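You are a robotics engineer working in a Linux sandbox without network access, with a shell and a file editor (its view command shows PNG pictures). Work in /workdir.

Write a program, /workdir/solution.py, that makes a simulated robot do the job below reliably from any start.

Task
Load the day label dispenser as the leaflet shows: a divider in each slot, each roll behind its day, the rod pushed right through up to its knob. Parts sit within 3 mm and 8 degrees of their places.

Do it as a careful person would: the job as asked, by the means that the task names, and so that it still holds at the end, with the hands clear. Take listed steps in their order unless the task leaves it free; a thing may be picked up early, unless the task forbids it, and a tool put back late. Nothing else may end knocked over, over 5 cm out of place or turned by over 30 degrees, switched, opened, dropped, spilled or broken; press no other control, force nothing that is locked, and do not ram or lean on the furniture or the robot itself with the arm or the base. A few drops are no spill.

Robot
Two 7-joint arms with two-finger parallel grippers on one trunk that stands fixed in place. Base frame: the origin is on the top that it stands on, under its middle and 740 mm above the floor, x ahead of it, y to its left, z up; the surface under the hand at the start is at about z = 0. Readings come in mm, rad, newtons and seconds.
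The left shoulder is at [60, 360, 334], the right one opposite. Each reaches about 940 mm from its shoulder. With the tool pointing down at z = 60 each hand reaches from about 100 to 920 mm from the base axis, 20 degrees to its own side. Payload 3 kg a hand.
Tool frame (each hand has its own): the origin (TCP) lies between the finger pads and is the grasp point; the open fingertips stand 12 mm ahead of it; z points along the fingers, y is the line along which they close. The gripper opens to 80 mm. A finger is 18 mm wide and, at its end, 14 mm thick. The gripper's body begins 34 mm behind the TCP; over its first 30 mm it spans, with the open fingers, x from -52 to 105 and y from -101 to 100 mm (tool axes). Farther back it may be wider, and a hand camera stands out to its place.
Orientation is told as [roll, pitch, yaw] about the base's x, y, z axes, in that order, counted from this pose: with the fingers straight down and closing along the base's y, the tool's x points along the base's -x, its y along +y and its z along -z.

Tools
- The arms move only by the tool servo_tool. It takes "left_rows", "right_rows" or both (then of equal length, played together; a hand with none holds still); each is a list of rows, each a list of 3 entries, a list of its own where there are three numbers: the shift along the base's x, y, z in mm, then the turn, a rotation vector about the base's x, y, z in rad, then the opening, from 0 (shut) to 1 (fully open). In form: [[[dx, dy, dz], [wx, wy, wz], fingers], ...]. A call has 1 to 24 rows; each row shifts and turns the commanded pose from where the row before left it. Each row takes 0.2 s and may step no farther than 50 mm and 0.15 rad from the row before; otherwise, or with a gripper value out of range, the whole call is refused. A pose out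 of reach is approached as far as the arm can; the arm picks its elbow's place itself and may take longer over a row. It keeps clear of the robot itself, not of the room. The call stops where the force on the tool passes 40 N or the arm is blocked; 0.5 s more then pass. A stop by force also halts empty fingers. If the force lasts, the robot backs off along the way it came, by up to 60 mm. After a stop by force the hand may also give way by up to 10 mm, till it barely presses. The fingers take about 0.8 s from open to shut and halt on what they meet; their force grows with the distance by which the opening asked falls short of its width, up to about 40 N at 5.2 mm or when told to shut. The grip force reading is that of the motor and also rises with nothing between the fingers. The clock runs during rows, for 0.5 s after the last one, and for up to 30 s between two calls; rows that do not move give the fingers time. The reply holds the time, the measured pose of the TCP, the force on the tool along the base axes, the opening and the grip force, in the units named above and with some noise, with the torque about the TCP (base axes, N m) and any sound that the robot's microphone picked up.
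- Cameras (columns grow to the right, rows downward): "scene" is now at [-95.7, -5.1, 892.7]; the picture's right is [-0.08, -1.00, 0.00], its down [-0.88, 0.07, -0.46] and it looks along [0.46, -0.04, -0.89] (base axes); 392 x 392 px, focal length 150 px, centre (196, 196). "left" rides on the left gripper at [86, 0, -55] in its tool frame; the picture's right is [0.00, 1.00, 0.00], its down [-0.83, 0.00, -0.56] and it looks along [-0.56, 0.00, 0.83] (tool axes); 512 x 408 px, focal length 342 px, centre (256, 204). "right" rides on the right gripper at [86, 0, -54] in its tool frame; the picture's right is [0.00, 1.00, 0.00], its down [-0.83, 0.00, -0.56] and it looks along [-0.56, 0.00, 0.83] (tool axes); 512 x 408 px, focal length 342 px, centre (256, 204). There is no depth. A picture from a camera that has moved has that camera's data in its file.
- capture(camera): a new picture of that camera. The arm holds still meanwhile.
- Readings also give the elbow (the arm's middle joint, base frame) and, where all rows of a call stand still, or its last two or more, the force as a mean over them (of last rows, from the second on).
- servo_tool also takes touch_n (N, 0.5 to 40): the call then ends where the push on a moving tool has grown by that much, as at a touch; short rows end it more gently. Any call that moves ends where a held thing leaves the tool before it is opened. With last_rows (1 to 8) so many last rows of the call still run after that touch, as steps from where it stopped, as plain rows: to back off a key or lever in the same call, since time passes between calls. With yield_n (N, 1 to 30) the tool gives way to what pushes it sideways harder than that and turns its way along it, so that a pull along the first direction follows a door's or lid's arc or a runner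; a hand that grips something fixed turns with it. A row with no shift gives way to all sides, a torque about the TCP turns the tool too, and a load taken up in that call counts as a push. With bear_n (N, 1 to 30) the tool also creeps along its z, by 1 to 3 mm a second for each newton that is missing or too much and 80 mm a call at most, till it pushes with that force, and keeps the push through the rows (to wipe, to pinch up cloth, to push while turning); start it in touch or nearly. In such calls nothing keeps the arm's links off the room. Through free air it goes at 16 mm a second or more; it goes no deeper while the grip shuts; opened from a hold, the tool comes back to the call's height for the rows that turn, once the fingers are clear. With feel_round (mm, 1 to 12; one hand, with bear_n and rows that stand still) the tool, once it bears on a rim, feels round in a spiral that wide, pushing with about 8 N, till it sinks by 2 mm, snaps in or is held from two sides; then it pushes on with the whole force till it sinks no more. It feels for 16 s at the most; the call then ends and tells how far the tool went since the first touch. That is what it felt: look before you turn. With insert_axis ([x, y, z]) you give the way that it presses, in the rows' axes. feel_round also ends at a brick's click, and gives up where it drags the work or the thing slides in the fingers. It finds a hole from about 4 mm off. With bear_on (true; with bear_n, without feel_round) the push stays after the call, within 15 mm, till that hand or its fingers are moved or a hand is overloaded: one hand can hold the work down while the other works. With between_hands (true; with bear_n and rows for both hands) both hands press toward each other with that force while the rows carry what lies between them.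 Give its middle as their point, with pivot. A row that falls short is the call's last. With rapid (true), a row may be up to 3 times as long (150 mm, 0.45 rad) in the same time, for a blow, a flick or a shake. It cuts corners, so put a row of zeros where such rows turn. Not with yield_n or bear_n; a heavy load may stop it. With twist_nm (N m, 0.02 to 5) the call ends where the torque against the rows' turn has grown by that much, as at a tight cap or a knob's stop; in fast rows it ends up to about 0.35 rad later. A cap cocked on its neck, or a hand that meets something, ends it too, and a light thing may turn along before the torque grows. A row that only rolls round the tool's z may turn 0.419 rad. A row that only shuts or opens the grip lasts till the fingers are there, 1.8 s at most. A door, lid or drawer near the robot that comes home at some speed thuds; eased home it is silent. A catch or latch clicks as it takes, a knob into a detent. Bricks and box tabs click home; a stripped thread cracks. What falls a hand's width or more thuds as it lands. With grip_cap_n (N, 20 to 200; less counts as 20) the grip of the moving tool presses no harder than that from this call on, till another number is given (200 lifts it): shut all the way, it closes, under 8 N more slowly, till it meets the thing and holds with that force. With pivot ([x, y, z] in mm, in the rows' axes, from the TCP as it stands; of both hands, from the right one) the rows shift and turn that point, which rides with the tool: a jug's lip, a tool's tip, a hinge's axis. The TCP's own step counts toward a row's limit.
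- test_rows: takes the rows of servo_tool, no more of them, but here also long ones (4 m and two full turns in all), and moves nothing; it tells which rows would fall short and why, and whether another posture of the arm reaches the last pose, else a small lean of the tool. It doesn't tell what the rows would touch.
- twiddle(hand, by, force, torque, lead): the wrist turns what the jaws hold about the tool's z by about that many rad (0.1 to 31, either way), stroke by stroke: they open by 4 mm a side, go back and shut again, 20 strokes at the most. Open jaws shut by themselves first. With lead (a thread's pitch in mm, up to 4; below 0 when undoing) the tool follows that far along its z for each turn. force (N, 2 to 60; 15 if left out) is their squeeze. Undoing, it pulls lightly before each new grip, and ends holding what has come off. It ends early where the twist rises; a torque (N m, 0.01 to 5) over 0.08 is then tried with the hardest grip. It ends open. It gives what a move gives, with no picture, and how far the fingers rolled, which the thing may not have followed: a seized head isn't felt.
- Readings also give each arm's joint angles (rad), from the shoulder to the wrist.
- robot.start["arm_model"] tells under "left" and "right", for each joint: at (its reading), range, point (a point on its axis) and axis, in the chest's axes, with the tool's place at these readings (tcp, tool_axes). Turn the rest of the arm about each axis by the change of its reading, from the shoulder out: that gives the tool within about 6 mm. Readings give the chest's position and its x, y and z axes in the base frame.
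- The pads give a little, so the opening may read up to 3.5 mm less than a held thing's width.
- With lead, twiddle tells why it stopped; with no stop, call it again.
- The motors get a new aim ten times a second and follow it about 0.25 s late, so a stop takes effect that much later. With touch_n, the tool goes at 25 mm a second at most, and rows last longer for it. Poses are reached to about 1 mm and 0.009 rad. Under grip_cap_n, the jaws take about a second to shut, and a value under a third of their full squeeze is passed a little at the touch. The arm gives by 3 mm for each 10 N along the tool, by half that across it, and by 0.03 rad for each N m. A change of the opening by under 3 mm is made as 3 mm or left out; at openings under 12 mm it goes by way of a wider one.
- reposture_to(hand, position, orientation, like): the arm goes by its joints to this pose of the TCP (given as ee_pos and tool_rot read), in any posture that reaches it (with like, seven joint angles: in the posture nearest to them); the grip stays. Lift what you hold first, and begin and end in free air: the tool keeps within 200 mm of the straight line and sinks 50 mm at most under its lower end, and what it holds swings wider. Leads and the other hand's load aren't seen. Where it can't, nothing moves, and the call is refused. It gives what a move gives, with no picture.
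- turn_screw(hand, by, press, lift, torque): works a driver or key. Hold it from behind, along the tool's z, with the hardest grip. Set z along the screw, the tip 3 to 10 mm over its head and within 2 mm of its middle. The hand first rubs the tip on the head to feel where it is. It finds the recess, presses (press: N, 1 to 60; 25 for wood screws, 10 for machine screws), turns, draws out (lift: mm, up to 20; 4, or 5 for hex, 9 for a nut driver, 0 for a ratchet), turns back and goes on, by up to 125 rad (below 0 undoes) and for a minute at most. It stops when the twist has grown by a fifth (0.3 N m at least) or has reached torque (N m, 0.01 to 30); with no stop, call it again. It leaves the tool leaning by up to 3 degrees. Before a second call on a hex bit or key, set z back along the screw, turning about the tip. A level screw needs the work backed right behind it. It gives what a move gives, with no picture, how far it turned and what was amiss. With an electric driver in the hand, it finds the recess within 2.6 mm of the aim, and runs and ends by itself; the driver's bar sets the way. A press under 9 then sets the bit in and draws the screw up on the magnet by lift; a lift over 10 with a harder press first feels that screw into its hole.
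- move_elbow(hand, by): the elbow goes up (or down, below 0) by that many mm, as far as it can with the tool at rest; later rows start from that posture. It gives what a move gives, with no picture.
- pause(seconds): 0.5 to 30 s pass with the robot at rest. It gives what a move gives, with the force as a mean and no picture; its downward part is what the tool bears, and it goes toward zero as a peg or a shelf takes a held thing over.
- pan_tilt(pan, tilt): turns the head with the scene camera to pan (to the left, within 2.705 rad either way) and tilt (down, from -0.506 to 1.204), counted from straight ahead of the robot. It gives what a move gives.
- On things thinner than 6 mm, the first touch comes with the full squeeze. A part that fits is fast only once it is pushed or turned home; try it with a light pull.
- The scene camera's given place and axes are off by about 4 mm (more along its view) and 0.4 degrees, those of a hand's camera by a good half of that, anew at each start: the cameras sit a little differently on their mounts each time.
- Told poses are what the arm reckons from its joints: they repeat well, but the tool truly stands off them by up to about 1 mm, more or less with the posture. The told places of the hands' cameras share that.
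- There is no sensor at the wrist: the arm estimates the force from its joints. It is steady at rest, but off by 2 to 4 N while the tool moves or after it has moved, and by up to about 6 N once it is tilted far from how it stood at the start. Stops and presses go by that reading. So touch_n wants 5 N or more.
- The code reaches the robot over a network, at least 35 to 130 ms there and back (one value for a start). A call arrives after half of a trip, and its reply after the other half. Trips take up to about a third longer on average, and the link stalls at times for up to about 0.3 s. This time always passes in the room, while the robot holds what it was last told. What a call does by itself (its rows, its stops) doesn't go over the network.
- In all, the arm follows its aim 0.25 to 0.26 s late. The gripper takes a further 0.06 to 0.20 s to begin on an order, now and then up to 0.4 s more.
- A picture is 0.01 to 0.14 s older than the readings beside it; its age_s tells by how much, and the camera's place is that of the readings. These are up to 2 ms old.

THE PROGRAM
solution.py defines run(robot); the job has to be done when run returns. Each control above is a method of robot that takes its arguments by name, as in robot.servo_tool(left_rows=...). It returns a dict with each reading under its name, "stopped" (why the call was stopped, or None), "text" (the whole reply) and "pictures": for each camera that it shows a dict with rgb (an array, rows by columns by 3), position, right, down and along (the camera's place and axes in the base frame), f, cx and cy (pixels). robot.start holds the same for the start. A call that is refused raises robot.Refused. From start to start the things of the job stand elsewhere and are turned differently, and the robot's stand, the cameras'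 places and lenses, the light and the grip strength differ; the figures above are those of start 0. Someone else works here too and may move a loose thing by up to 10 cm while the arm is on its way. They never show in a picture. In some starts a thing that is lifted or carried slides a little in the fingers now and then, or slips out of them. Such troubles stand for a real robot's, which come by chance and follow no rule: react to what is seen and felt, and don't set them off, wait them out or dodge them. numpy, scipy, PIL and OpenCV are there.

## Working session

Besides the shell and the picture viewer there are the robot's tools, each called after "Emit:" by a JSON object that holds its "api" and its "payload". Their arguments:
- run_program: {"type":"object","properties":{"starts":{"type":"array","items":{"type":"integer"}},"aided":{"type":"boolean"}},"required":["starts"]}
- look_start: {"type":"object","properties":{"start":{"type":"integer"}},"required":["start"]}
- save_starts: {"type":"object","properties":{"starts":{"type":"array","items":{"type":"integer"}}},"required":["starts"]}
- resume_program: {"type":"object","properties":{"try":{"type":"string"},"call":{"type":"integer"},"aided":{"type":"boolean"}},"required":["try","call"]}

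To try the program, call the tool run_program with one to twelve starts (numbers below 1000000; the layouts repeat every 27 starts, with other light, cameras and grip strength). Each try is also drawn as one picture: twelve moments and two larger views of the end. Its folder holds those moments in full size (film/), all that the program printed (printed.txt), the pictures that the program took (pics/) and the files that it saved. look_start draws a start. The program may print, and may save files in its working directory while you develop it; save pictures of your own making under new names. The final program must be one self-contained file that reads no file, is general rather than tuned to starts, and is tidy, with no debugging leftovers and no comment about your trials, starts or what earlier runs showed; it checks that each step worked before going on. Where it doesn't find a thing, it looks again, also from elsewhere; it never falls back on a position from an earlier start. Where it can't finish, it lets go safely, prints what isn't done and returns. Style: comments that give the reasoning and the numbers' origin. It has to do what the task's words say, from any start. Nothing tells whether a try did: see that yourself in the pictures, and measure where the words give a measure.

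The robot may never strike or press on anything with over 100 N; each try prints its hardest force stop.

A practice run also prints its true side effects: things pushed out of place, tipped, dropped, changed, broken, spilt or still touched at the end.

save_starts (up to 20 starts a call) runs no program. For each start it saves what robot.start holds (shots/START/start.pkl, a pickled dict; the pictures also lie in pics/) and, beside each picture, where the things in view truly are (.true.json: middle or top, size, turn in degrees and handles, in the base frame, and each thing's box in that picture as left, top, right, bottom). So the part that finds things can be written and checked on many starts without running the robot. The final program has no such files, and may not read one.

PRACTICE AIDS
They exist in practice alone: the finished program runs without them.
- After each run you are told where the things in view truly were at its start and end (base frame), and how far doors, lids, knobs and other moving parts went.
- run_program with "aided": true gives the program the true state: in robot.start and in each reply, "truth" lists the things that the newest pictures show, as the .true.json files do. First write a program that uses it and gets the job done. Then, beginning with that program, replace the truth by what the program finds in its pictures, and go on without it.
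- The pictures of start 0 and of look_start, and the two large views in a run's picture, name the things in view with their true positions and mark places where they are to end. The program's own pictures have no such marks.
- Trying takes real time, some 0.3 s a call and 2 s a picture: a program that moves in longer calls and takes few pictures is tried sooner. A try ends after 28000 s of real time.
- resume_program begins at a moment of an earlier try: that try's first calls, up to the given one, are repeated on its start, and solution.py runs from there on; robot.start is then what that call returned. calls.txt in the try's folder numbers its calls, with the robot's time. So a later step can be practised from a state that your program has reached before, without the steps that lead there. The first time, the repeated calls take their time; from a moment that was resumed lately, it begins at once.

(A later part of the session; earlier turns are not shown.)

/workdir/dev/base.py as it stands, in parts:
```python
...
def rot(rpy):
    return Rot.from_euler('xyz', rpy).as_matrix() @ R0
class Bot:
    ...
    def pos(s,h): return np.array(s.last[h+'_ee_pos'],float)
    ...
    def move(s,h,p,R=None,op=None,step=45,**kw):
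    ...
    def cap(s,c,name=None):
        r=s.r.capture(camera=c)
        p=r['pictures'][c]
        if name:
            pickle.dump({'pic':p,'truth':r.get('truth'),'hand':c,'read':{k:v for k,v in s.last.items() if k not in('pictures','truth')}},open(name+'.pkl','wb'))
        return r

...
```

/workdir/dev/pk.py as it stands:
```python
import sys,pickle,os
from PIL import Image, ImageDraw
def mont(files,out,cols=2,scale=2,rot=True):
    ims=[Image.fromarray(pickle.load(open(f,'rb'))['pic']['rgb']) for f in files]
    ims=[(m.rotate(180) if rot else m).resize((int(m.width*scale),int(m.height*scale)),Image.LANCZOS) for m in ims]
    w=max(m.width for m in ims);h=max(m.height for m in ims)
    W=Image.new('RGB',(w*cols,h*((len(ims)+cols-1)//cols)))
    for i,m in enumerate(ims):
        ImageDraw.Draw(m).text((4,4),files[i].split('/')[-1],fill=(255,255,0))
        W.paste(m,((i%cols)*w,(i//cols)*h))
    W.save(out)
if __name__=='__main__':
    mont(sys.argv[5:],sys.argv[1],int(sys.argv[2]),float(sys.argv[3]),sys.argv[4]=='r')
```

View /tmp/a.png

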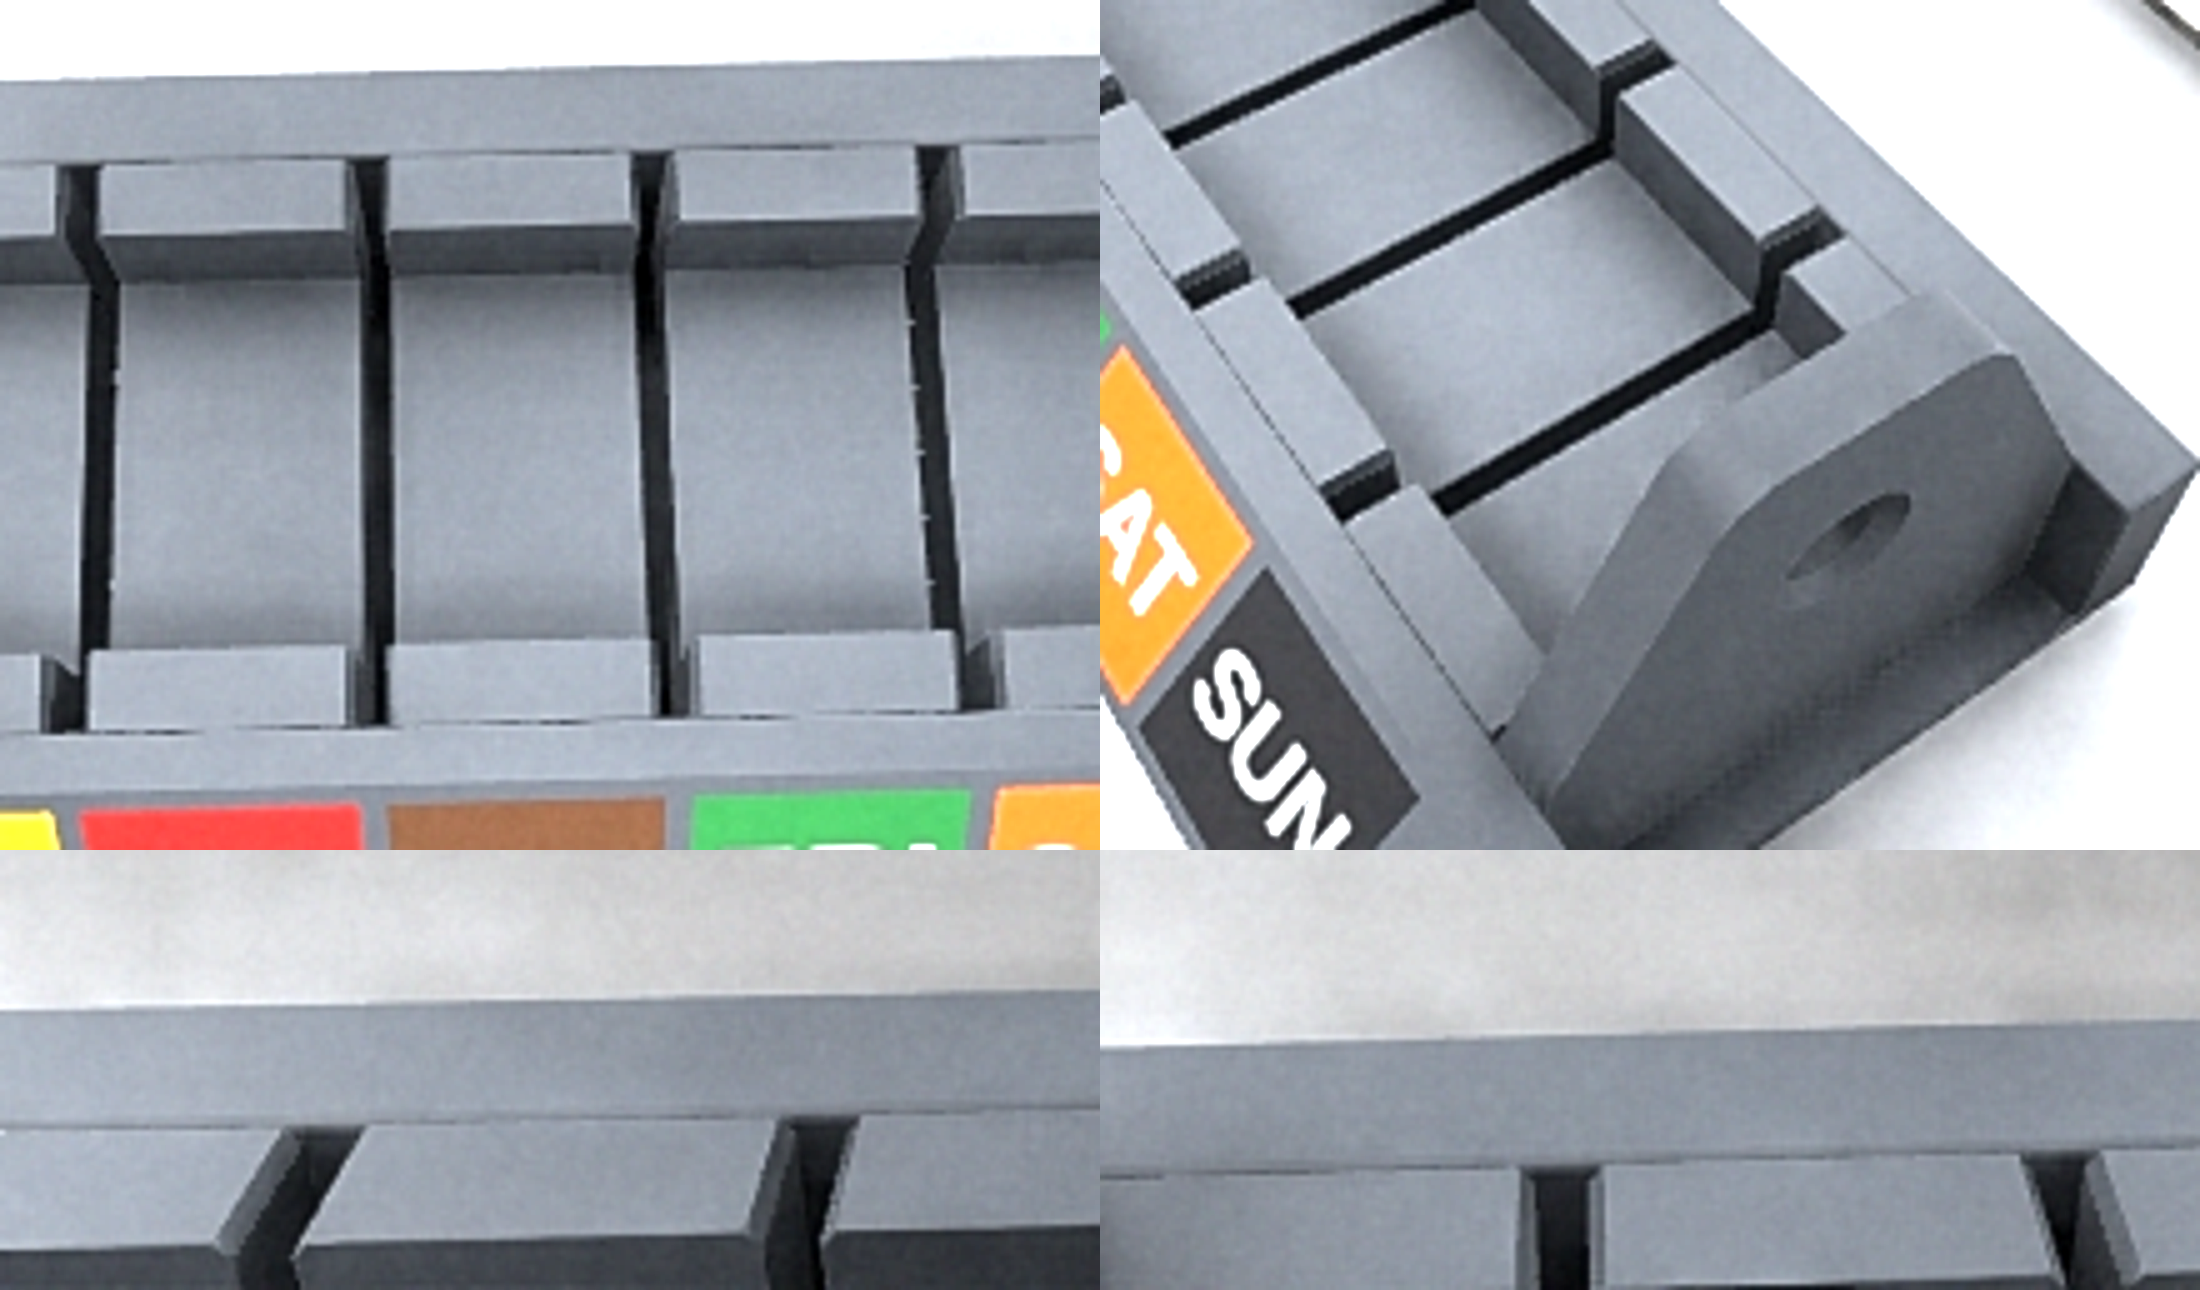

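```bash
cd /workdir && cat dev/base.py > solution.py; cat >> solution.py <<'EOF'
def tr(r,name):
    return [(t['centre'],t['yaw'],t['tilt'],t['foot_top_z']) for t in r['truth'] if name in t['name']]
def run(robot):
    b=Bot(robot)
    h='right'
    b.move('left',[600,400,380])
    b.move(h,[500,-340,300])
    R=rot([0,0.55,0])
    b.move(h,[347,-295,110],R,0.25)
    for i in range(3):
        b.last=robot.servo_tool(right_rows=[[[0,0,0],[0,0,0],0.25]]); print('zero',b.pos(h),b.last['right_tool_rot'])
    for i in range(3):
        b.move(h,[347,-295,110],R)
    for d in (0.2,0.2,0.2,-0.2,-0.2,-0.2):
        b.last=robot.servo_tool(right_rows=[[[d,d,0],[0,0,0],0.25]]); print('small',d,b.pos(h),b.last['right_tool_rot'])
    b.cap(h,'a0')
    b.move(h,[347,-295,57],R,step=15)
    b.move(h,[347,-295,57],R)
    b.cap(h,'a1')
    b.move(h,b.pos(h),R,0.0); print(b.last['text'])
    r=b.cap(h,'a2'); print(tr(r,'divider'))
    b.move(h,b.pos(h)+[0,0,25],R,step=8); 
    b.move(h,[347,-295,140],R); 
    r=b.cap(h,'a3'); print(tr(r,'divider'))
    th=0.088; Rd=Rot.from_euler('z',th).as_matrix(); O=np.array([291,-96,0.])+Rd@[9.3,0,0]
    R2=Rd@R
    b.move(h,O+Rd@[0,82.5,140],R2)
    r=b.cap(h,'a4'); print(tr(r,'divider'))
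    for i in range(3): b.move(h,O+Rd@[0,82.5,57+27+4],R2,step=20)
    r=b.cap(h,'a5'); print(tr(r,'divider'))
    for z in (84,82,80,77,72,66,60,57,56,55):
        b.move(h,O+Rd@[0,82.5,z],R2,step=3,touch_n=8)
        if b.last['stopped']: break
    print(b.last['text'])
    r=b.cap(h,'a6'); print(tr(r,'divider'),tr(r,'label dispenser'))
    b.move(h,b.pos(h),R2,0.2)
    b.move(h,b.pos(h)+[0,0,60],R2)
    r=b.cap(h,'a7'); print(tr(r,'divider'),tr(r,'label dispenser'))
    b.move(h,[420,-380,250],R)
    h='left'
    b.move(h,[420,250,250],R)
    for y in (302,244,186,128):
      for tilt in (0.1,0.2,0.3,0.4,0.5):
        rows=[]
        P=b.pos(h);Rc=b.R(h)
        for p in ([300,y,150],[240,y,130],[240,y,52]):
            R3=rot([0,tilt,0]); rows.append([(np.array(p)-P).tolist(),Rot.from_matrix(R3@Rc.T).as_rotvec().tolist(),0.5]);P=np.array(p,float);Rc=R3
        r=robot.test_rows(left_rows=rows); print(y,tilt,r['text'][:100])
    R=rot([0,0.3,0]); ax=R[:,2]
    C=np.array([357,198,30.7])
    b.move(h,C-ax*25+[0,0,60],R,0.5); r=b.cap(h,'b0')
    b.move(h,C-ax*25,R,step=15); b.move(h,C-ax*25,R)
    b.move(h,b.pos(h),R,0.0); print(b.last['text'])
    r=b.cap(h,'b1'); print(tr(r,'monday'))
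    b.move(h,b.pos(h)+[0,0,90],R,step=20); r=b.cap(h,'b2'); print(tr(r,'monday'))
    R=rot([0,0,th]); ax=R[:,2]
    C=O+Rd@[0,99,45]
    b.move(h,C-ax*25+[0,0,70],R); r=b.cap(h,'b3'); print(tr(r,'monday'))
    for i in range(2): b.move(h,C-ax*25+[0,0,55],R)
    r=b.cap(h,'b4')
    for z in (45,35,25,18,14,12,10,8):
        b.move(h,C-ax*25+[0,0,z],R,step=3,touch_n=8)
        if b.last['stopped']: break
    r=b.cap(h,'b5'); print(tr(r,'monday'))
    b.move(h,b.pos(h)+[0,0,1],R)
    b.move(h,b.pos(h),R,0.42); print(b.last['text'])
    b.move(h,b.pos(h)+[0,0,60],R)
    r=b.cap(h,'b6'); print(tr(r,'monday'),tr(r,'divider'),tr(r,'label dispenser'))
EOF
```

```text
(no output)
```

Emit:
{"api": "run_program", "payload": {"starts": [26], "aided": true}}

```text
start 26: the program ran to its end; ended at 66 s after 88 calls; force stops 0; side effects: none; picture: runs/006_start26/film.png
truly, at the start (base frame, mm): day label dispenser middle [291.0, -96.0, 33.0], turned -85.0 degrees; monday label roll middle [357.0, 198.0, 31.0], turned -90.0 degrees; tuesday label roll middle [232.0, 186.0, 31.0], turned -90.0 degrees; wednesday label roll middle [232.0, 302.0, 31.0], turned -90.0 degrees; thursday label roll middle [357.0, 136.0, 31.0], turned -90.0 degrees; friday label roll middle [232.0, 244.0, 31.0], turned -90.0 degrees; saturday label roll middle [357.0, 260.0, 31.0], turned -90.0 degrees; sunday label roll middle [232.0, 128.0, 31.0], turned -90.0 degrees; roll divider middle [232.0, -295.0, 36.0], turned -90.0 degrees; roll divider middle [232.0, -345.0, 36.0], turned -90.0 degrees; roll divider middle [232.0, -395.0, 36.0], turned -90.0 degrees; roll divider middle [347.0, -295.0, 36.0], turned -90.0 degrees; roll divider middle [347.0, -345.0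, 36.0], turned -90.0 degrees; roll divider middle [347.0, -395.0, 36.0], turned -90.0 degrees; dispenser rod middle [327.0, -470.0, 18.0], turned 180.0 degrees; day label leaflet middle [597.0, -90.0, 133.0], turned -90.0 degrees
truly, at the end (base frame, mm): day label dispenser middle [292.0, -95.0, 33.0], turned -85.0 degrees; monday label roll middle [291.0, 3.0, 45.0], turned -85.0 degrees; tuesday label roll middle [232.0, 186.0, 31.0], turned -90.0 degrees; wednesday label roll middle [232.0, 302.0, 31.0], turned -90.0 degrees; thursday label roll middle [357.0, 136.0, 31.0], turned -90.0 degrees; friday label roll middle [232.0, 244.0, 31.0], turned -90.0 degrees; saturday label roll middle [357.0, 260.0, 31.0], turned -90.0 degrees; sunday label roll middle [232.0, 128.0, 31.0], turned -90.0 degrees; roll divider middle [232.0, -295.0, 36.0], turned -90.0 degrees; roll divider middle [232.0, -345.0, 36.0], turned -90.0 degrees; roll divider middle [232.0, -395.0, 36.0], turned -90.0 degrees; roll divider middle [293.0, -13.0, 37.0], turned -85.0 degrees; roll divider middle [347.0, -345.0, 36.0], turned -90.0 degrees; roll divider middle [347.0, -395.0, 36.0], turned -90.0 degrees; dispenser rod middle [327.0, -470.0, 18.0], turned 180.0 degrees; white roll tray middle [327.0, 215.0, 6.0], turned -90.0 degrees
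67, 0.185, 0.386, 2.639, -0.22, 0.335, 1.243]
left to [291.6   3.4  84. ] got [291.8   3.7  83.3] [0.002, 0.005, 0.089] F [2.8, -0.5, 2.3] w 25.8 q [0.567, 0.202, 0.382, 2.634, -0.222, 0.332, 1.241]
left to [291.6   3.4  82. ] got [291.5   2.8  82.3] [-0.002, -0.003, 0.087] F [2.8, 0.1, 1.6] w 25.8 q [0.579, 0.206, 0.37, 2.634, -0.246, 0.321, 1.264]
left to [291.6   3.4  80. ] got [291.5   2.9  81.6] [0.004, 0.0, 0.089] F [1.0, 0.1, 5.4] w 25.8 q [0.578, 0.209, 0.372, 2.63, -0.241, 0.328, 1.258]
STOP stopped in row 2 (left hand): the force on the tool changed by as much as was asked; the commanded pose now lies on the row's line, as far along as the tool got
left to [291.6   3.4  78. ] got [291.4   3.1  81.6] [0.002, 0.002, 0.087] F [-0.8, 0.5, 2.5] w 25.8 q [0.576, 0.208, 0.374, 2.632, -0.239, 0.326, 1.255]
[([292.0, 3.0, 56.0], -85.0, 17, [23.0, 89.0])]
left to [291.4   3.1  82.6] got [291.5   3.3  82.4] [0.004, 0.002, 0.087] F [1.1, -1.4, 1.3] w 25.8 q [0.574, 0.206, 0.375, 2.632, -0.236, 0.33, 1.253]
left to [291.5   3.3  82.4] got [291.4   3.3  82.4] [-0.007, -0.005, 0.087] F [0.6, 0.2, 0.5] w 33.7 q [0.576, 0.204, 0.37, 2.641, -0.244, 0.311, 1.258]
time_s: 64.3
left_ee_pos: [291.4, 3.3, 82.4]
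left_tool_rot: [-0.007, -0.005, 0.087]
left_force: [0.6, 0.2, 0.5]
left_ft_torque: [0.12, 0.34, 0.12]
left_gripper_width: 33.7
left_grip_force: 0.0
left_joint angles: [0.576, 0.204, 0.37, 2.641, -0.244, 0.311, 1.258]
left_elbow: [160.1, 259.1, 628.2]
right_ee_pos: [419.8, -379.6, 250.0]
right_tool_rot: [-0.004, 0.553, 0.0]
right_force: [-0.7, 0.9, 0.2]
right_ft_torque: [-0.25, -0.1, -0.03]
right_gripper_width: 15.6
right_grip_force: 0.1
right_joint angles: [-0.021, -0.108, -0.021, 2.381, -0.026, 1.422, -0.03]
right_elbow: [108.0, -363.0, 657.1]
left joints allow a turn about the tool's z of: [5.585, -0.873]
chest position: [-0.2, 0.1, 333.7]
chest axes: [[1.0, 0.0, 0.0], [0.0, 1.0, 0.0], [0.0, 0.0, 1.0]]
head pan, tilt: [-0.171, 1.115]
left to [291.4   3.3 142.4] got [291.4   3.8 141.6] [0.002, 0.002, 0.096] F [1.7, -1.3, 1.4] w 33.7 q [0.525, 0.007, 0.468, 2.648, -0.005, 0.49, 1.094]
[([291.0, 3.0, 45.0], -85.0, 20, [11.0, 79.0])] [([232.0, -295.0, 36.0], -90.0, 0, [4.0, 68.0]), ([232.0, -345.0, 36.0], -90.0, 0, [4.0, 68.0]), ([232.0, -395.0, 36.0], -90.0, 0, [4.0, 68.0]), ([293.0, -13.0, 37.0], -85.0, 0, [5.0, 69.0]), ([347.0, -345.0, 36.0], -90.0, 0, [4.0, 68.0]), ([347.0, -395.0, 36.0], -90.0, 0, [4.0, 68.0])] [([292.0, -95.0, 33.0], -85.0, 0, [0.0, 66.0])]
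```

```bash
cd /workdir; R=$(ls -d runs/* | tail -1); grep -v -E "^(chest|head|left_elbow|right_elbow|left_joint|right_joint)" $R/printed.txt | cut -c1-330;  python3 dev/pk.py /tmp/a.png 4 1 r $R/a*.pkl $R/b*.pkl
```

```text
left to [600 400 380] got [599.  400.1 379.7] [-0.003, -0.002, -0.001] F [0.0, 0.2, 0.7] w 79.9 q [0.075, -0.054, -0.148, 2.009, -0.005, 1.185, -0.072]
right to [ 500 -340  300] got [ 499.8 -340.1  300. ] [0.004, 0.002, 0.0] F [-1.3, 1.7, 3.6] w 79.9 q [0.019, -0.283, 0.024, 2.468, 0.012, 0.958, 0.035]
right to [ 347 -295  110] got [ 347.  -294.7  109.6] [-0.01, 0.546, -0.004] F [1.4, -0.8, 1.7] w 20.4 q [0.089, 0.028, 0.093, 2.688, 0.101, 0.969, 0.103]
zero [ 346.9 -295.1  109.7] [-0.009, 0.545, -0.004]
zero [ 346.9 -295.1  109.7] [-0.009, 0.545, -0.004]
zero [ 346.9 -295.1  109.7] [-0.009, 0.545, -0.004]
right to [ 347 -295  110] got [ 347.2 -295.3  110.7] [0.003, 0.552, 0.003] F [1.8, -0.1, 1.5] w 20.4 q [0.086, 0.028, 0.091, 2.684, 0.11, 0.977, 0.087]
right to [ 347 -295  110] got [ 346.8 -295.2  109.4] [0.001, 0.552, 0.002] F [0.9, 1.5, 0.1] w 20.4 q [0.086, 0.031, 0.091, 2.684, 0.11, 0.974, 0.087]
right to [ 347 -295  110] got [ 347.1 -294.   110.5] [0.001, 0.552, 0.003] F [1.2, 1.3, 0.6] w 20.4 q [0.087, 0.028, 0.091, 2.684, 0.11, 0.976, 0.089]
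small 0.2 [ 347.  -294.4  109.8] [0.001, 0.552, 0.002]
small 0.2 [ 347.  -294.4  109.8] [0.001, 0.552, 0.002]
small 0.2 [ 348.2 -293.7  109.9] [0.001, 0.552, 0.002]
small -0.2 [ 348.2 -293.8  109.9] [0.001, 0.552, 0.002]
small -0.2 [ 347.  -294.5  110. ] [0.003, 0.552, 0.002]
small -0.2 [ 347.1 -294.4  110. ] [0.001, 0.552, 0.002]
right to [ 347 -295   57] got [ 347.3 -295.3   57.3] [0.002, 0.546, 0.002] F [-0.4, -1.5, 1.1] w 20.4 q [0.087, 0.197, 0.087, 2.674, 0.103, 0.813, 0.084]
right to [ 347 -295   57] got [ 347.2 -295.4   57.4] [0.002, 0.546, 0.002] F [-0.6, -1.6, 1.2] w 20.4 q [0.087, 0.197, 0.087, 2.674, 0.103, 0.812, 0.084]
right to [ 347.2 -295.4   57.4] got [ 347.2 -295.2   57.5] [-0.007, 0.557, -0.007] F [-1.1, -0.3, 2.3] w 2.7 q [0.089, 0.202, 0.087, 2.667, 0.101, 0.826, 0.096]
time_s: 18.5
left_ee_pos: [599.1, 399.9, 379.5]
left_tool_rot: [0.0, 0.0, 0.0]
left_force: [0.8, 0.4, 1.8]
left_ft_torque: [-0.01, 0.14, 0.08]
left_gripper_width: 79.9
left_grip_force: 0.1
right_ee_pos: [347.2, -295.2, 57.5]
right_tool_rot: [-0.007, 0.557, -0.007]
right_force: [-1.1, -0.3, 2.3]
right_ft_torque: [-0.07, -0.1, 0.14]
right_gripper_width: 2.7
right_grip_force: 44.3
right joints allow a turn about the tool's z of: [2.094, -3.84]
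[([232.0, -295.0, 36.0], -90.0, 0, [4.0, 68.0]), ([232.0, -345.0, 36.0], -90.0, 0, [4.0, 68.0]), ([232.0, -395.0, 36.0], -90.0, 0, [4.0, 68.0]), ([347.0, -295.0, 36.0], -90.0, 0, [4.0, 68.0]), ([347.0, -345.0, 36.0], -90.0, 0, [4.0, 68.0]), ([347.0, -395.0, 36.0], -90.0, 0, [4.0, 68.0]), ([327.0, -395.0, 10.0], -90.0, 0, [0.0, 1
right to [ 347.2 -295.2   82.5] got [ 346.9 -295.2   81.5] [0.004, 0.553, -0.003] F [-0.2, 1.3, -0.8] w 2.4 q [0.086, 0.12, 0.089, 2.681, 0.112, 0.89, 0.086]
right to [ 347 -295  140] got [ 346.6 -294.7  140.6] [0.0, 0.545, 0.004] F [0.5, 1.0, 0.9] w 2.4 q [0.086, -0.066, 0.091, 2.686, 0.108, 1.063, 0.091]
[([232.0, -295.0, 36.0], -90.0, 0, [4.0, 68.0]), ([232.0, -345.0, 36.0], -90.0, 0, [4.0, 68.0]), ([232.0, -395.0, 36.0], -90.0, 0, [4.0, 68.0]), ([347.0, -295.0, 107.0], -90.0, 0, [75.0, 139.0]), ([347.0, -345.0, 36.0], -90.0, 0, [4.0, 68.0]), ([347.0, -395.0, 36.0], -90.0, 0, [4.0, 68.0]), ([327.0, -395.0, 10.0], -90.0, 0, [0.0
right to [293. -13. 140.] got [292.4 -12.9 139.9] [0.0, 0.548, 0.091] F [-0.3, 1.9, 0.0] w 2.4 q [0.431, 0.185, 0.415, 2.389, 0.347, 1.021, 0.515]
[([232.0, -295.0, 36.0], -90.0, 0, [4.0, 68.0]), ([232.0, -345.0, 36.0], -90.0, 0, [4.0, 68.0]), ([232.0, -395.0, 36.0], -90.0, 0, [4.0, 68.0]), ([292.0, -13.0, 107.0], -85.0, 0, [75.0, 139.0]), ([347.0, -345.0, 36.0], -90.0, 0, [4.0, 68.0]), ([347.0, -395.0, 36.0], -90.0, 0, [4.0, 68.0])]
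right to [293. -13.  88.] got [292.7 -13.3  86.9] [0.003, 0.551, 0.093] F [-3.8, 1.3, 1.9] w 2.7 q [0.443, 0.323, 0.4, 2.386, 0.321, 0.894, 0.503]
right to [293. -13.  88.] got [293.  -13.1  88.4] [-0.004, 0.557, 0.082] F [-3.3, 0.0, 1.9] w 2.4 q [0.443, 0.323, 0.398, 2.381, 0.319, 0.904, 0.511]
right to [293. -13.  88.] got [292.7 -13.   88.2] [-0.002, 0.552, 0.084] F [-3.3, -0.5, -0.3] w 2.4 q [0.445, 0.321, 0.4, 2.384, 0.319, 0.897, 0.511]
[([232.0, -295.0, 36.0], -90.0, 0, [4.0, 68.0]), ([232.0, -345.0, 36.0], -90.0, 0, [4.0, 68.0]), ([232.0, -395.0, 36.0], -90.0, 0, [4.0, 68.0]), ([293.0, -13.0, 55.0], -85.0, 1, [23.0, 88.0]), ([347.0, -345.0, 36.0], -90.0, 0, [4.0, 68.0]), ([347.0, -395.0, 36.0], -90.0, 0, [4.0, 68.0])]
right to [293. -13.  84.] got [293.  -13.4  83.9] [0.0, 0.553, 0.089] F [-4.7, 0.9, 3.5] w 2.4 q [0.445, 0.333, 0.398, 2.382, 0.318, 0.89, 0.506]
right to [293. -13.  82.] got [292.8 -13.3  81.8] [0.002, 0.552, 0.089] F [-5.1, -0.6, 2.3] w 2.4 q [0.447, 0.339, 0.396, 2.382, 0.318, 0.881, 0.504]
right to [293. -13.  80.] got [292.7 -12.8  80.1] [-0.005, 0.548, 0.088] F [-6.5, -1.1, 2.3] w 2.4 q [0.45, 0.342, 0.394, 2.382, 0.309, 0.876, 0.513]
right to [293. -13.  77.] got [292.7 -12.8  77. ] [0.002, 0.548, 0.091] F [-6.2, -0.6, 1.7] w 2.4 q [0.45, 0.351, 0.394, 2.382, 0.311, 0.867, 0.506]
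right to [293. -13.  72.] got [293.3 -12.7  71.9] [-0.002, 0.552, 0.082] F [-5.6, 2.4, 4.1] w 2.4 q [0.452, 0.367, 0.391, 2.377, 0.309, 0.859, 0.511]
STOP stopped in row 2 (right hand): the force on the tool changed by as much as was asked; the commanded pose now lies on the row's line, as far along as the tool got
right to [293. -13.  66.] got [294.  -13.3  70.2] [0.005, 0.549, 0.087] F [-5.1, 3.0, 3.7] w 2.4 q [0.449, 0.37, 0.391, 2.379, 0.312, 0.852, 0.499]
time_s: 32.4
left_ee_pos: [599.1, 399.9, 379.5]
left_tool_rot: [0.0, 0.0, 0.0]
left_force: [0.1, 1.3, 1.8]
left_ft_torque: [-0.1, 0.13, 0.15]
left_gripper_width: 79.9
left_grip_force: 0.0
right_ee_pos: [294.0, -13.3, 70.2]
right_tool_rot: [0.005, 0.549, 0.087]
right_force: [-5.1, 3.0, 3.7]
right_ft_torque: [-0.16, 0.08, 0.39]
right_gripper_width: 2.4
right_grip_force: 44.0
right joints allow a turn about the tool's z of: [1.745, -5.061]
stopped in row 2 (right hand): the force on the tool changed by as much as was asked; the commanded pose now lies on the row's line, as far along as the tool got
[([232.0, -295.0, 36.0], -90.0, 0, [4.0, 68.0]), ([232.0, -345.0, 36.0], -90.0, 0, [4.0, 68.0]), ([232.0, -395.0, 36.0], -90.0, 0, [4.0, 68.0]), ([294.0, -13.0, 37.0], -85.0, 0, [5.0, 69.0]), ([347.0, -345.0, 36.0], -90.0, 0, [4.0, 68.0]), ([347.0, -395.0, 36.0], -90.0, 0, [4.0, 68.0])] [([292.0, -95.0, 33.0], -85.0, 0, [0.0, 66
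right to [294.  -13.3  70.2] got [295.1 -13.5  70. ] [0.003, 0.543, 0.087] F [-1.4, 1.9, 2.3] w 15.6 q [0.45, 0.368, 0.391, 2.381, 0.307, 0.846, 0.503]
right to [295.1 -13.5 130. ] got [295.1 -12.7 129.8] [-0.005, 0.544, 0.089] F [0.3, 1.8, 0.3] w 15.6 q [0.433, 0.215, 0.412, 2.382, 0.332, 0.998, 0.52]
[([232.0, -295.0, 36.0], -90.0, 0, [4.0, 68.0]), ([232.0, -345.0, 36.0], -90.0, 0, [4.0, 68.0]), ([232.0, -395.0, 36.0], -90.0, 0, [4.0, 68.0]), ([294.0, -13.0, 37.0], -85.0, 0, [5.0, 69.0]), ([347.0, -345.0, 36.0], -90.0, 0, [4.0, 68.0]), ([347.0, -395.0, 36.0], -90.0, 0, [4.0, 68.0])] [([292.0, -95.0, 33.0], -85.0, 0, [0.0, 66
right to [ 420 -380  250] got [ 419.7 -380.   250.1] [-0.002, 0.553, 0.0] F [0.4, 1.1, 0.6] w 15.6 q [-0.021, -0.11, -0.021, 2.381, -0.026, 1.424, -0.031]
left to [420 250 250] got [419.7 250.1 250.1] [0.0, 0.548, -0.004] F [0.4, 0.0, -0.3] w 79.9 q [0.218, -0.079, 0.017, 2.347, 0.122, 1.41, 0.178]
302 0.1 left hand would fall short: row 2, 3 (row 2: the arm would meet the robot's body; short by 57.0 mm a
302 0.2 left hand would fall short: row 2, 3 (row 2: joint 4 at its end (1 is at the shoulder); short by 33.
302 0.3 left hand would fall short: row 2, 3 (row 2: the arm would meet the robot's body; short by 9.0 mm an
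302 0.4 every row is in reach
302 0.5 every row is in reach
244 0.1 left hand would fall short: row 2, 3 (row 2: joint 2, 4 at its end (1 is at the shoulder); short by 
244 0.2 left hand would fall short: row 2, 3 (row 2: joint 2, 4 at its end (1 is at the shoulder); short by 
244 0.3 every row is in reach
244 0.4 every row is in reach
244 0.5 every row is in reach
186 0.1 every row is in reach
186 0.2 every row is in reach
186 0.3 every row is in reach
186 0.4 every row is in reach
186 0.5 every row is in reach
128 0.1 every row is in reach
128 0.2 every row is in reach
128 0.3 every row is in reach
128 0.4 every row is in reach
128 0.5 every row is in reach
left to [364.4 198.  114.6] got [364.9 198.3 114.4] [-0.002, 0.304, 0.006] F [0.1, -0.8, 3.9] w 40.1 q [0.316, -0.007, 0.131, 2.712, 0.202, 0.721, 0.281]
left to [364.4 198.   54.6] got [364.1 198.4  54.2] [-0.002, 0.298, -0.004] F [-0.8, 0.7, -1.2] w 40.1 q [0.318, 0.192, 0.134, 2.702, 0.208, 0.529, 0.255]
left to [364.4 198.   54.6] got [364.2 197.4  54.4] [-0.002, 0.297, -0.003] F [-0.7, 0.6, -0.3] w 40.1 q [0.319, 0.192, 0.136, 2.702, 0.209, 0.527, 0.257]
left to [364.2 197.4  54.4] got [364.7 197.3  55.2] [0.003, 0.304, 0.003] F [-0.4, -1.7, 2.0] w 25.8 q [0.321, 0.192, 0.133, 2.695, 0.202, 0.541, 0.269]
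time_s: 47.2
left_ee_pos: [364.7, 197.3, 55.2]
left_tool_rot: [0.003, 0.304, 0.003]
left_force: [-0.4, -1.7, 2.0]
left_ft_torque: [0.19, 0.23, 0.02]
left_gripper_width: 25.8
left_grip_force: 44.6
right_ee_pos: [419.8, -379.6, 250.0]
right_tool_rot: [-0.004, 0.553, 0.0]
right_force: [-0.6, 0.9, 0.6]
right_ft_torque: [-0.23, -0.13, -0.02]
right_gripper_width: 15.6
right_grip_force: 0.2
left joints allow a turn about the tool's z of: [4.887, -1.92]
[([358.0, 198.0, 31.0], -90.0, 0, [4.0, 57.0])]
left to [364.7 197.3 145.2] got [364.6 197.6 144.9] [0.005, 0.302, 0.005] F [-0.9, -0.6, -0.5] w 25.8 q [0.314, -0.098, 0.133, 2.707, 0.19, 0.819, 0.298]
[([358.0, 198.0, 120.0], -90.0, 0, [94.0, 147.0])]
left to [291.6   3.4 140. ] got [291.    3.7 140.2] [-0.002, -0.005, 0.08] F [2.2, -0.1, 2.3] w 25.8 q [0.538, 0.009, 0.456, 2.653, -0.016, 0.478, 1.089]
[([292.0, 4.0, 115.0], -85.0, 18, [81.0, 148.0])]
left to [291.6   3.4 125. ] got [292.    3.1 124.9] [0.0, 0.003, 0.096] F [0.3, 1.6, 1.2] w 25.8 q [0.534, 0.065, 0.449, 2.646, -0.058, 0.44, 1.129]
left to [291.6   3.4 125. ] got [291.9   3.1 124.7] [0.0, 0.004, 0.087] F [0.9, 0.0, 2.0] w 25.8 q [0.534, 0.065, 0.449, 2.646, -0.059, 0.44, 1.122]
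left to [291.6   3.4 115. ] got [291.    4.6 115.2] [-0.002, -0.004, 0.087] F [1.2, 0.2, 0.6] w 25.8 q [0.539, 0.091, 0.438, 2.653, -0.105, 0.405, 1.159]
left to [291.6   3.4 105. ] got [291.6   2.7 104.8] [-0.002, -0.004, 0.087] F [2.7, -0.7, 0.4] w 25.8 q [0.546, 0.131, 0.421, 2.646, -0.152, 0.377, 1.194]
left to [291.6   3.4  95. ] got [291.7   3.5  95.2] [0.002, 0.005, 0.087] F [1.7, -0.6, 0.3] w 25.8 q [0.55, 0.162, 0.408, 2.639, -0.175, 0.361, 1.204]
left to [291.6   3.4  88. ] got [291.6   3.6  88.4] [-0.002, -0.004, 0.087] F [0.2, -1.1, 0.2] w 25.8 q [0.567, 0.185, 0.386, 2.639, -0.22, 0.335, 1.243]
left to [291.6   3.4  84. ] got [291.8   3.7  83.3] [0.002, 0.005, 0.089] F [2.8, -0.5, 2.3] w 25.8 q [0.567, 0.202, 0.382, 2.634, -0.222, 0.332, 1.241]
left to [291.6   3.4  82. ] got [291.5   2.8  82.3] [-0.002, -0.003, 0.087] F [2.8, 0.1, 1.6] w 25.8 q [0.579, 0.206, 0.37, 2.634, -0.246, 0.321, 1.264]
left to [291.6   3.4  80. ] got [291.5   2.9  81.6] [0.004, 0.0, 0.089] F [1.0, 0.1, 5.4] w 25.8 q [0.578, 0.209, 0.372, 2.63, -0.241, 0.328, 1.258]
STOP stopped in row 2 (left hand): the force on the tool changed by as much as was asked; the commanded pose now lies on the row's line, as far along as the tool got
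left to [291.6   3.4  78. ] got [291.4   3.1  81.6] [0.002, 0.002, 0.087] F [-0.8, 0.5, 2.5] w 25.8 q [0.576, 0.208, 0.374, 2.632, -0.239, 0.326, 1.255]
[([292.0, 3.0, 56.0], -85.0, 17, [23.0, 89.0])]
left to [291.4   3.1  82.6] got [291.5   3.3  82.4] [0.004, 0.002, 0.087] F [1.1, -1.4, 1.3] w 25.8 q [0.574, 0.206, 0.375, 2.632, -0.236, 0.33, 1.253]
left to [291.5   3.3  82.4] got [291.4   3.3  82.4] [-0.007, -0.005, 0.087] F [0.6, 0.2, 0.5] w 33.7 q [0.576, 0.204, 0.37, 2.641, -0.244, 0.311, 1.258]
time_s: 64.3
left_ee_pos: [291.4, 3.3, 82.4]
left_tool_rot: [-0.007, -0.005, 0.087]
left_force: [0.6, 0.2, 0.5]
left_ft_torque: [0.12, 0.34, 0.12]
left_gripper_width: 33.7
left_grip_force: 0.0
right_ee_pos: [419.8, -379.6, 250.0]
right_tool_rot: [-0.004, 0.553, 0.0]
right_force: [-0.7, 0.9, 0.2]
right_ft_torque: [-0.25, -0.1, -0.03]
right_gripper_width: 15.6
right_grip_force: 0.1
left joints allow a turn about the tool's z of: [5.585, -0.873]
left to [291.4   3.3 142.4] got [291.4   3.8 141.6] [0.002, 0.002, 0.096] F [1.7, -1.3, 1.4] w 33.7 q [0.525, 0.007, 0.468, 2.648, -0.005, 0.49, 1.094]
[([291.0, 3.0, 45.0], -85.0, 20, [11.0, 79.0])] [([232.0, -295.0, 36.0], -90.0, 0, [4.0, 68.0]), ([232.0, -345.0, 36.0], -90.0, 0, [4.0, 68.0]), ([232.0, -395.0, 36.0], -90.0, 0, [4.0, 68.0]), ([293.0, -13.0, 37.0], -85.0, 0, [5.0, 69.0]), ([347.0, -345.0, 36.0], -90.0, 0, [4.0, 68.0]), ([347.0, -395.0, 36.0], -90.0, 0, [4.0, 68
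```

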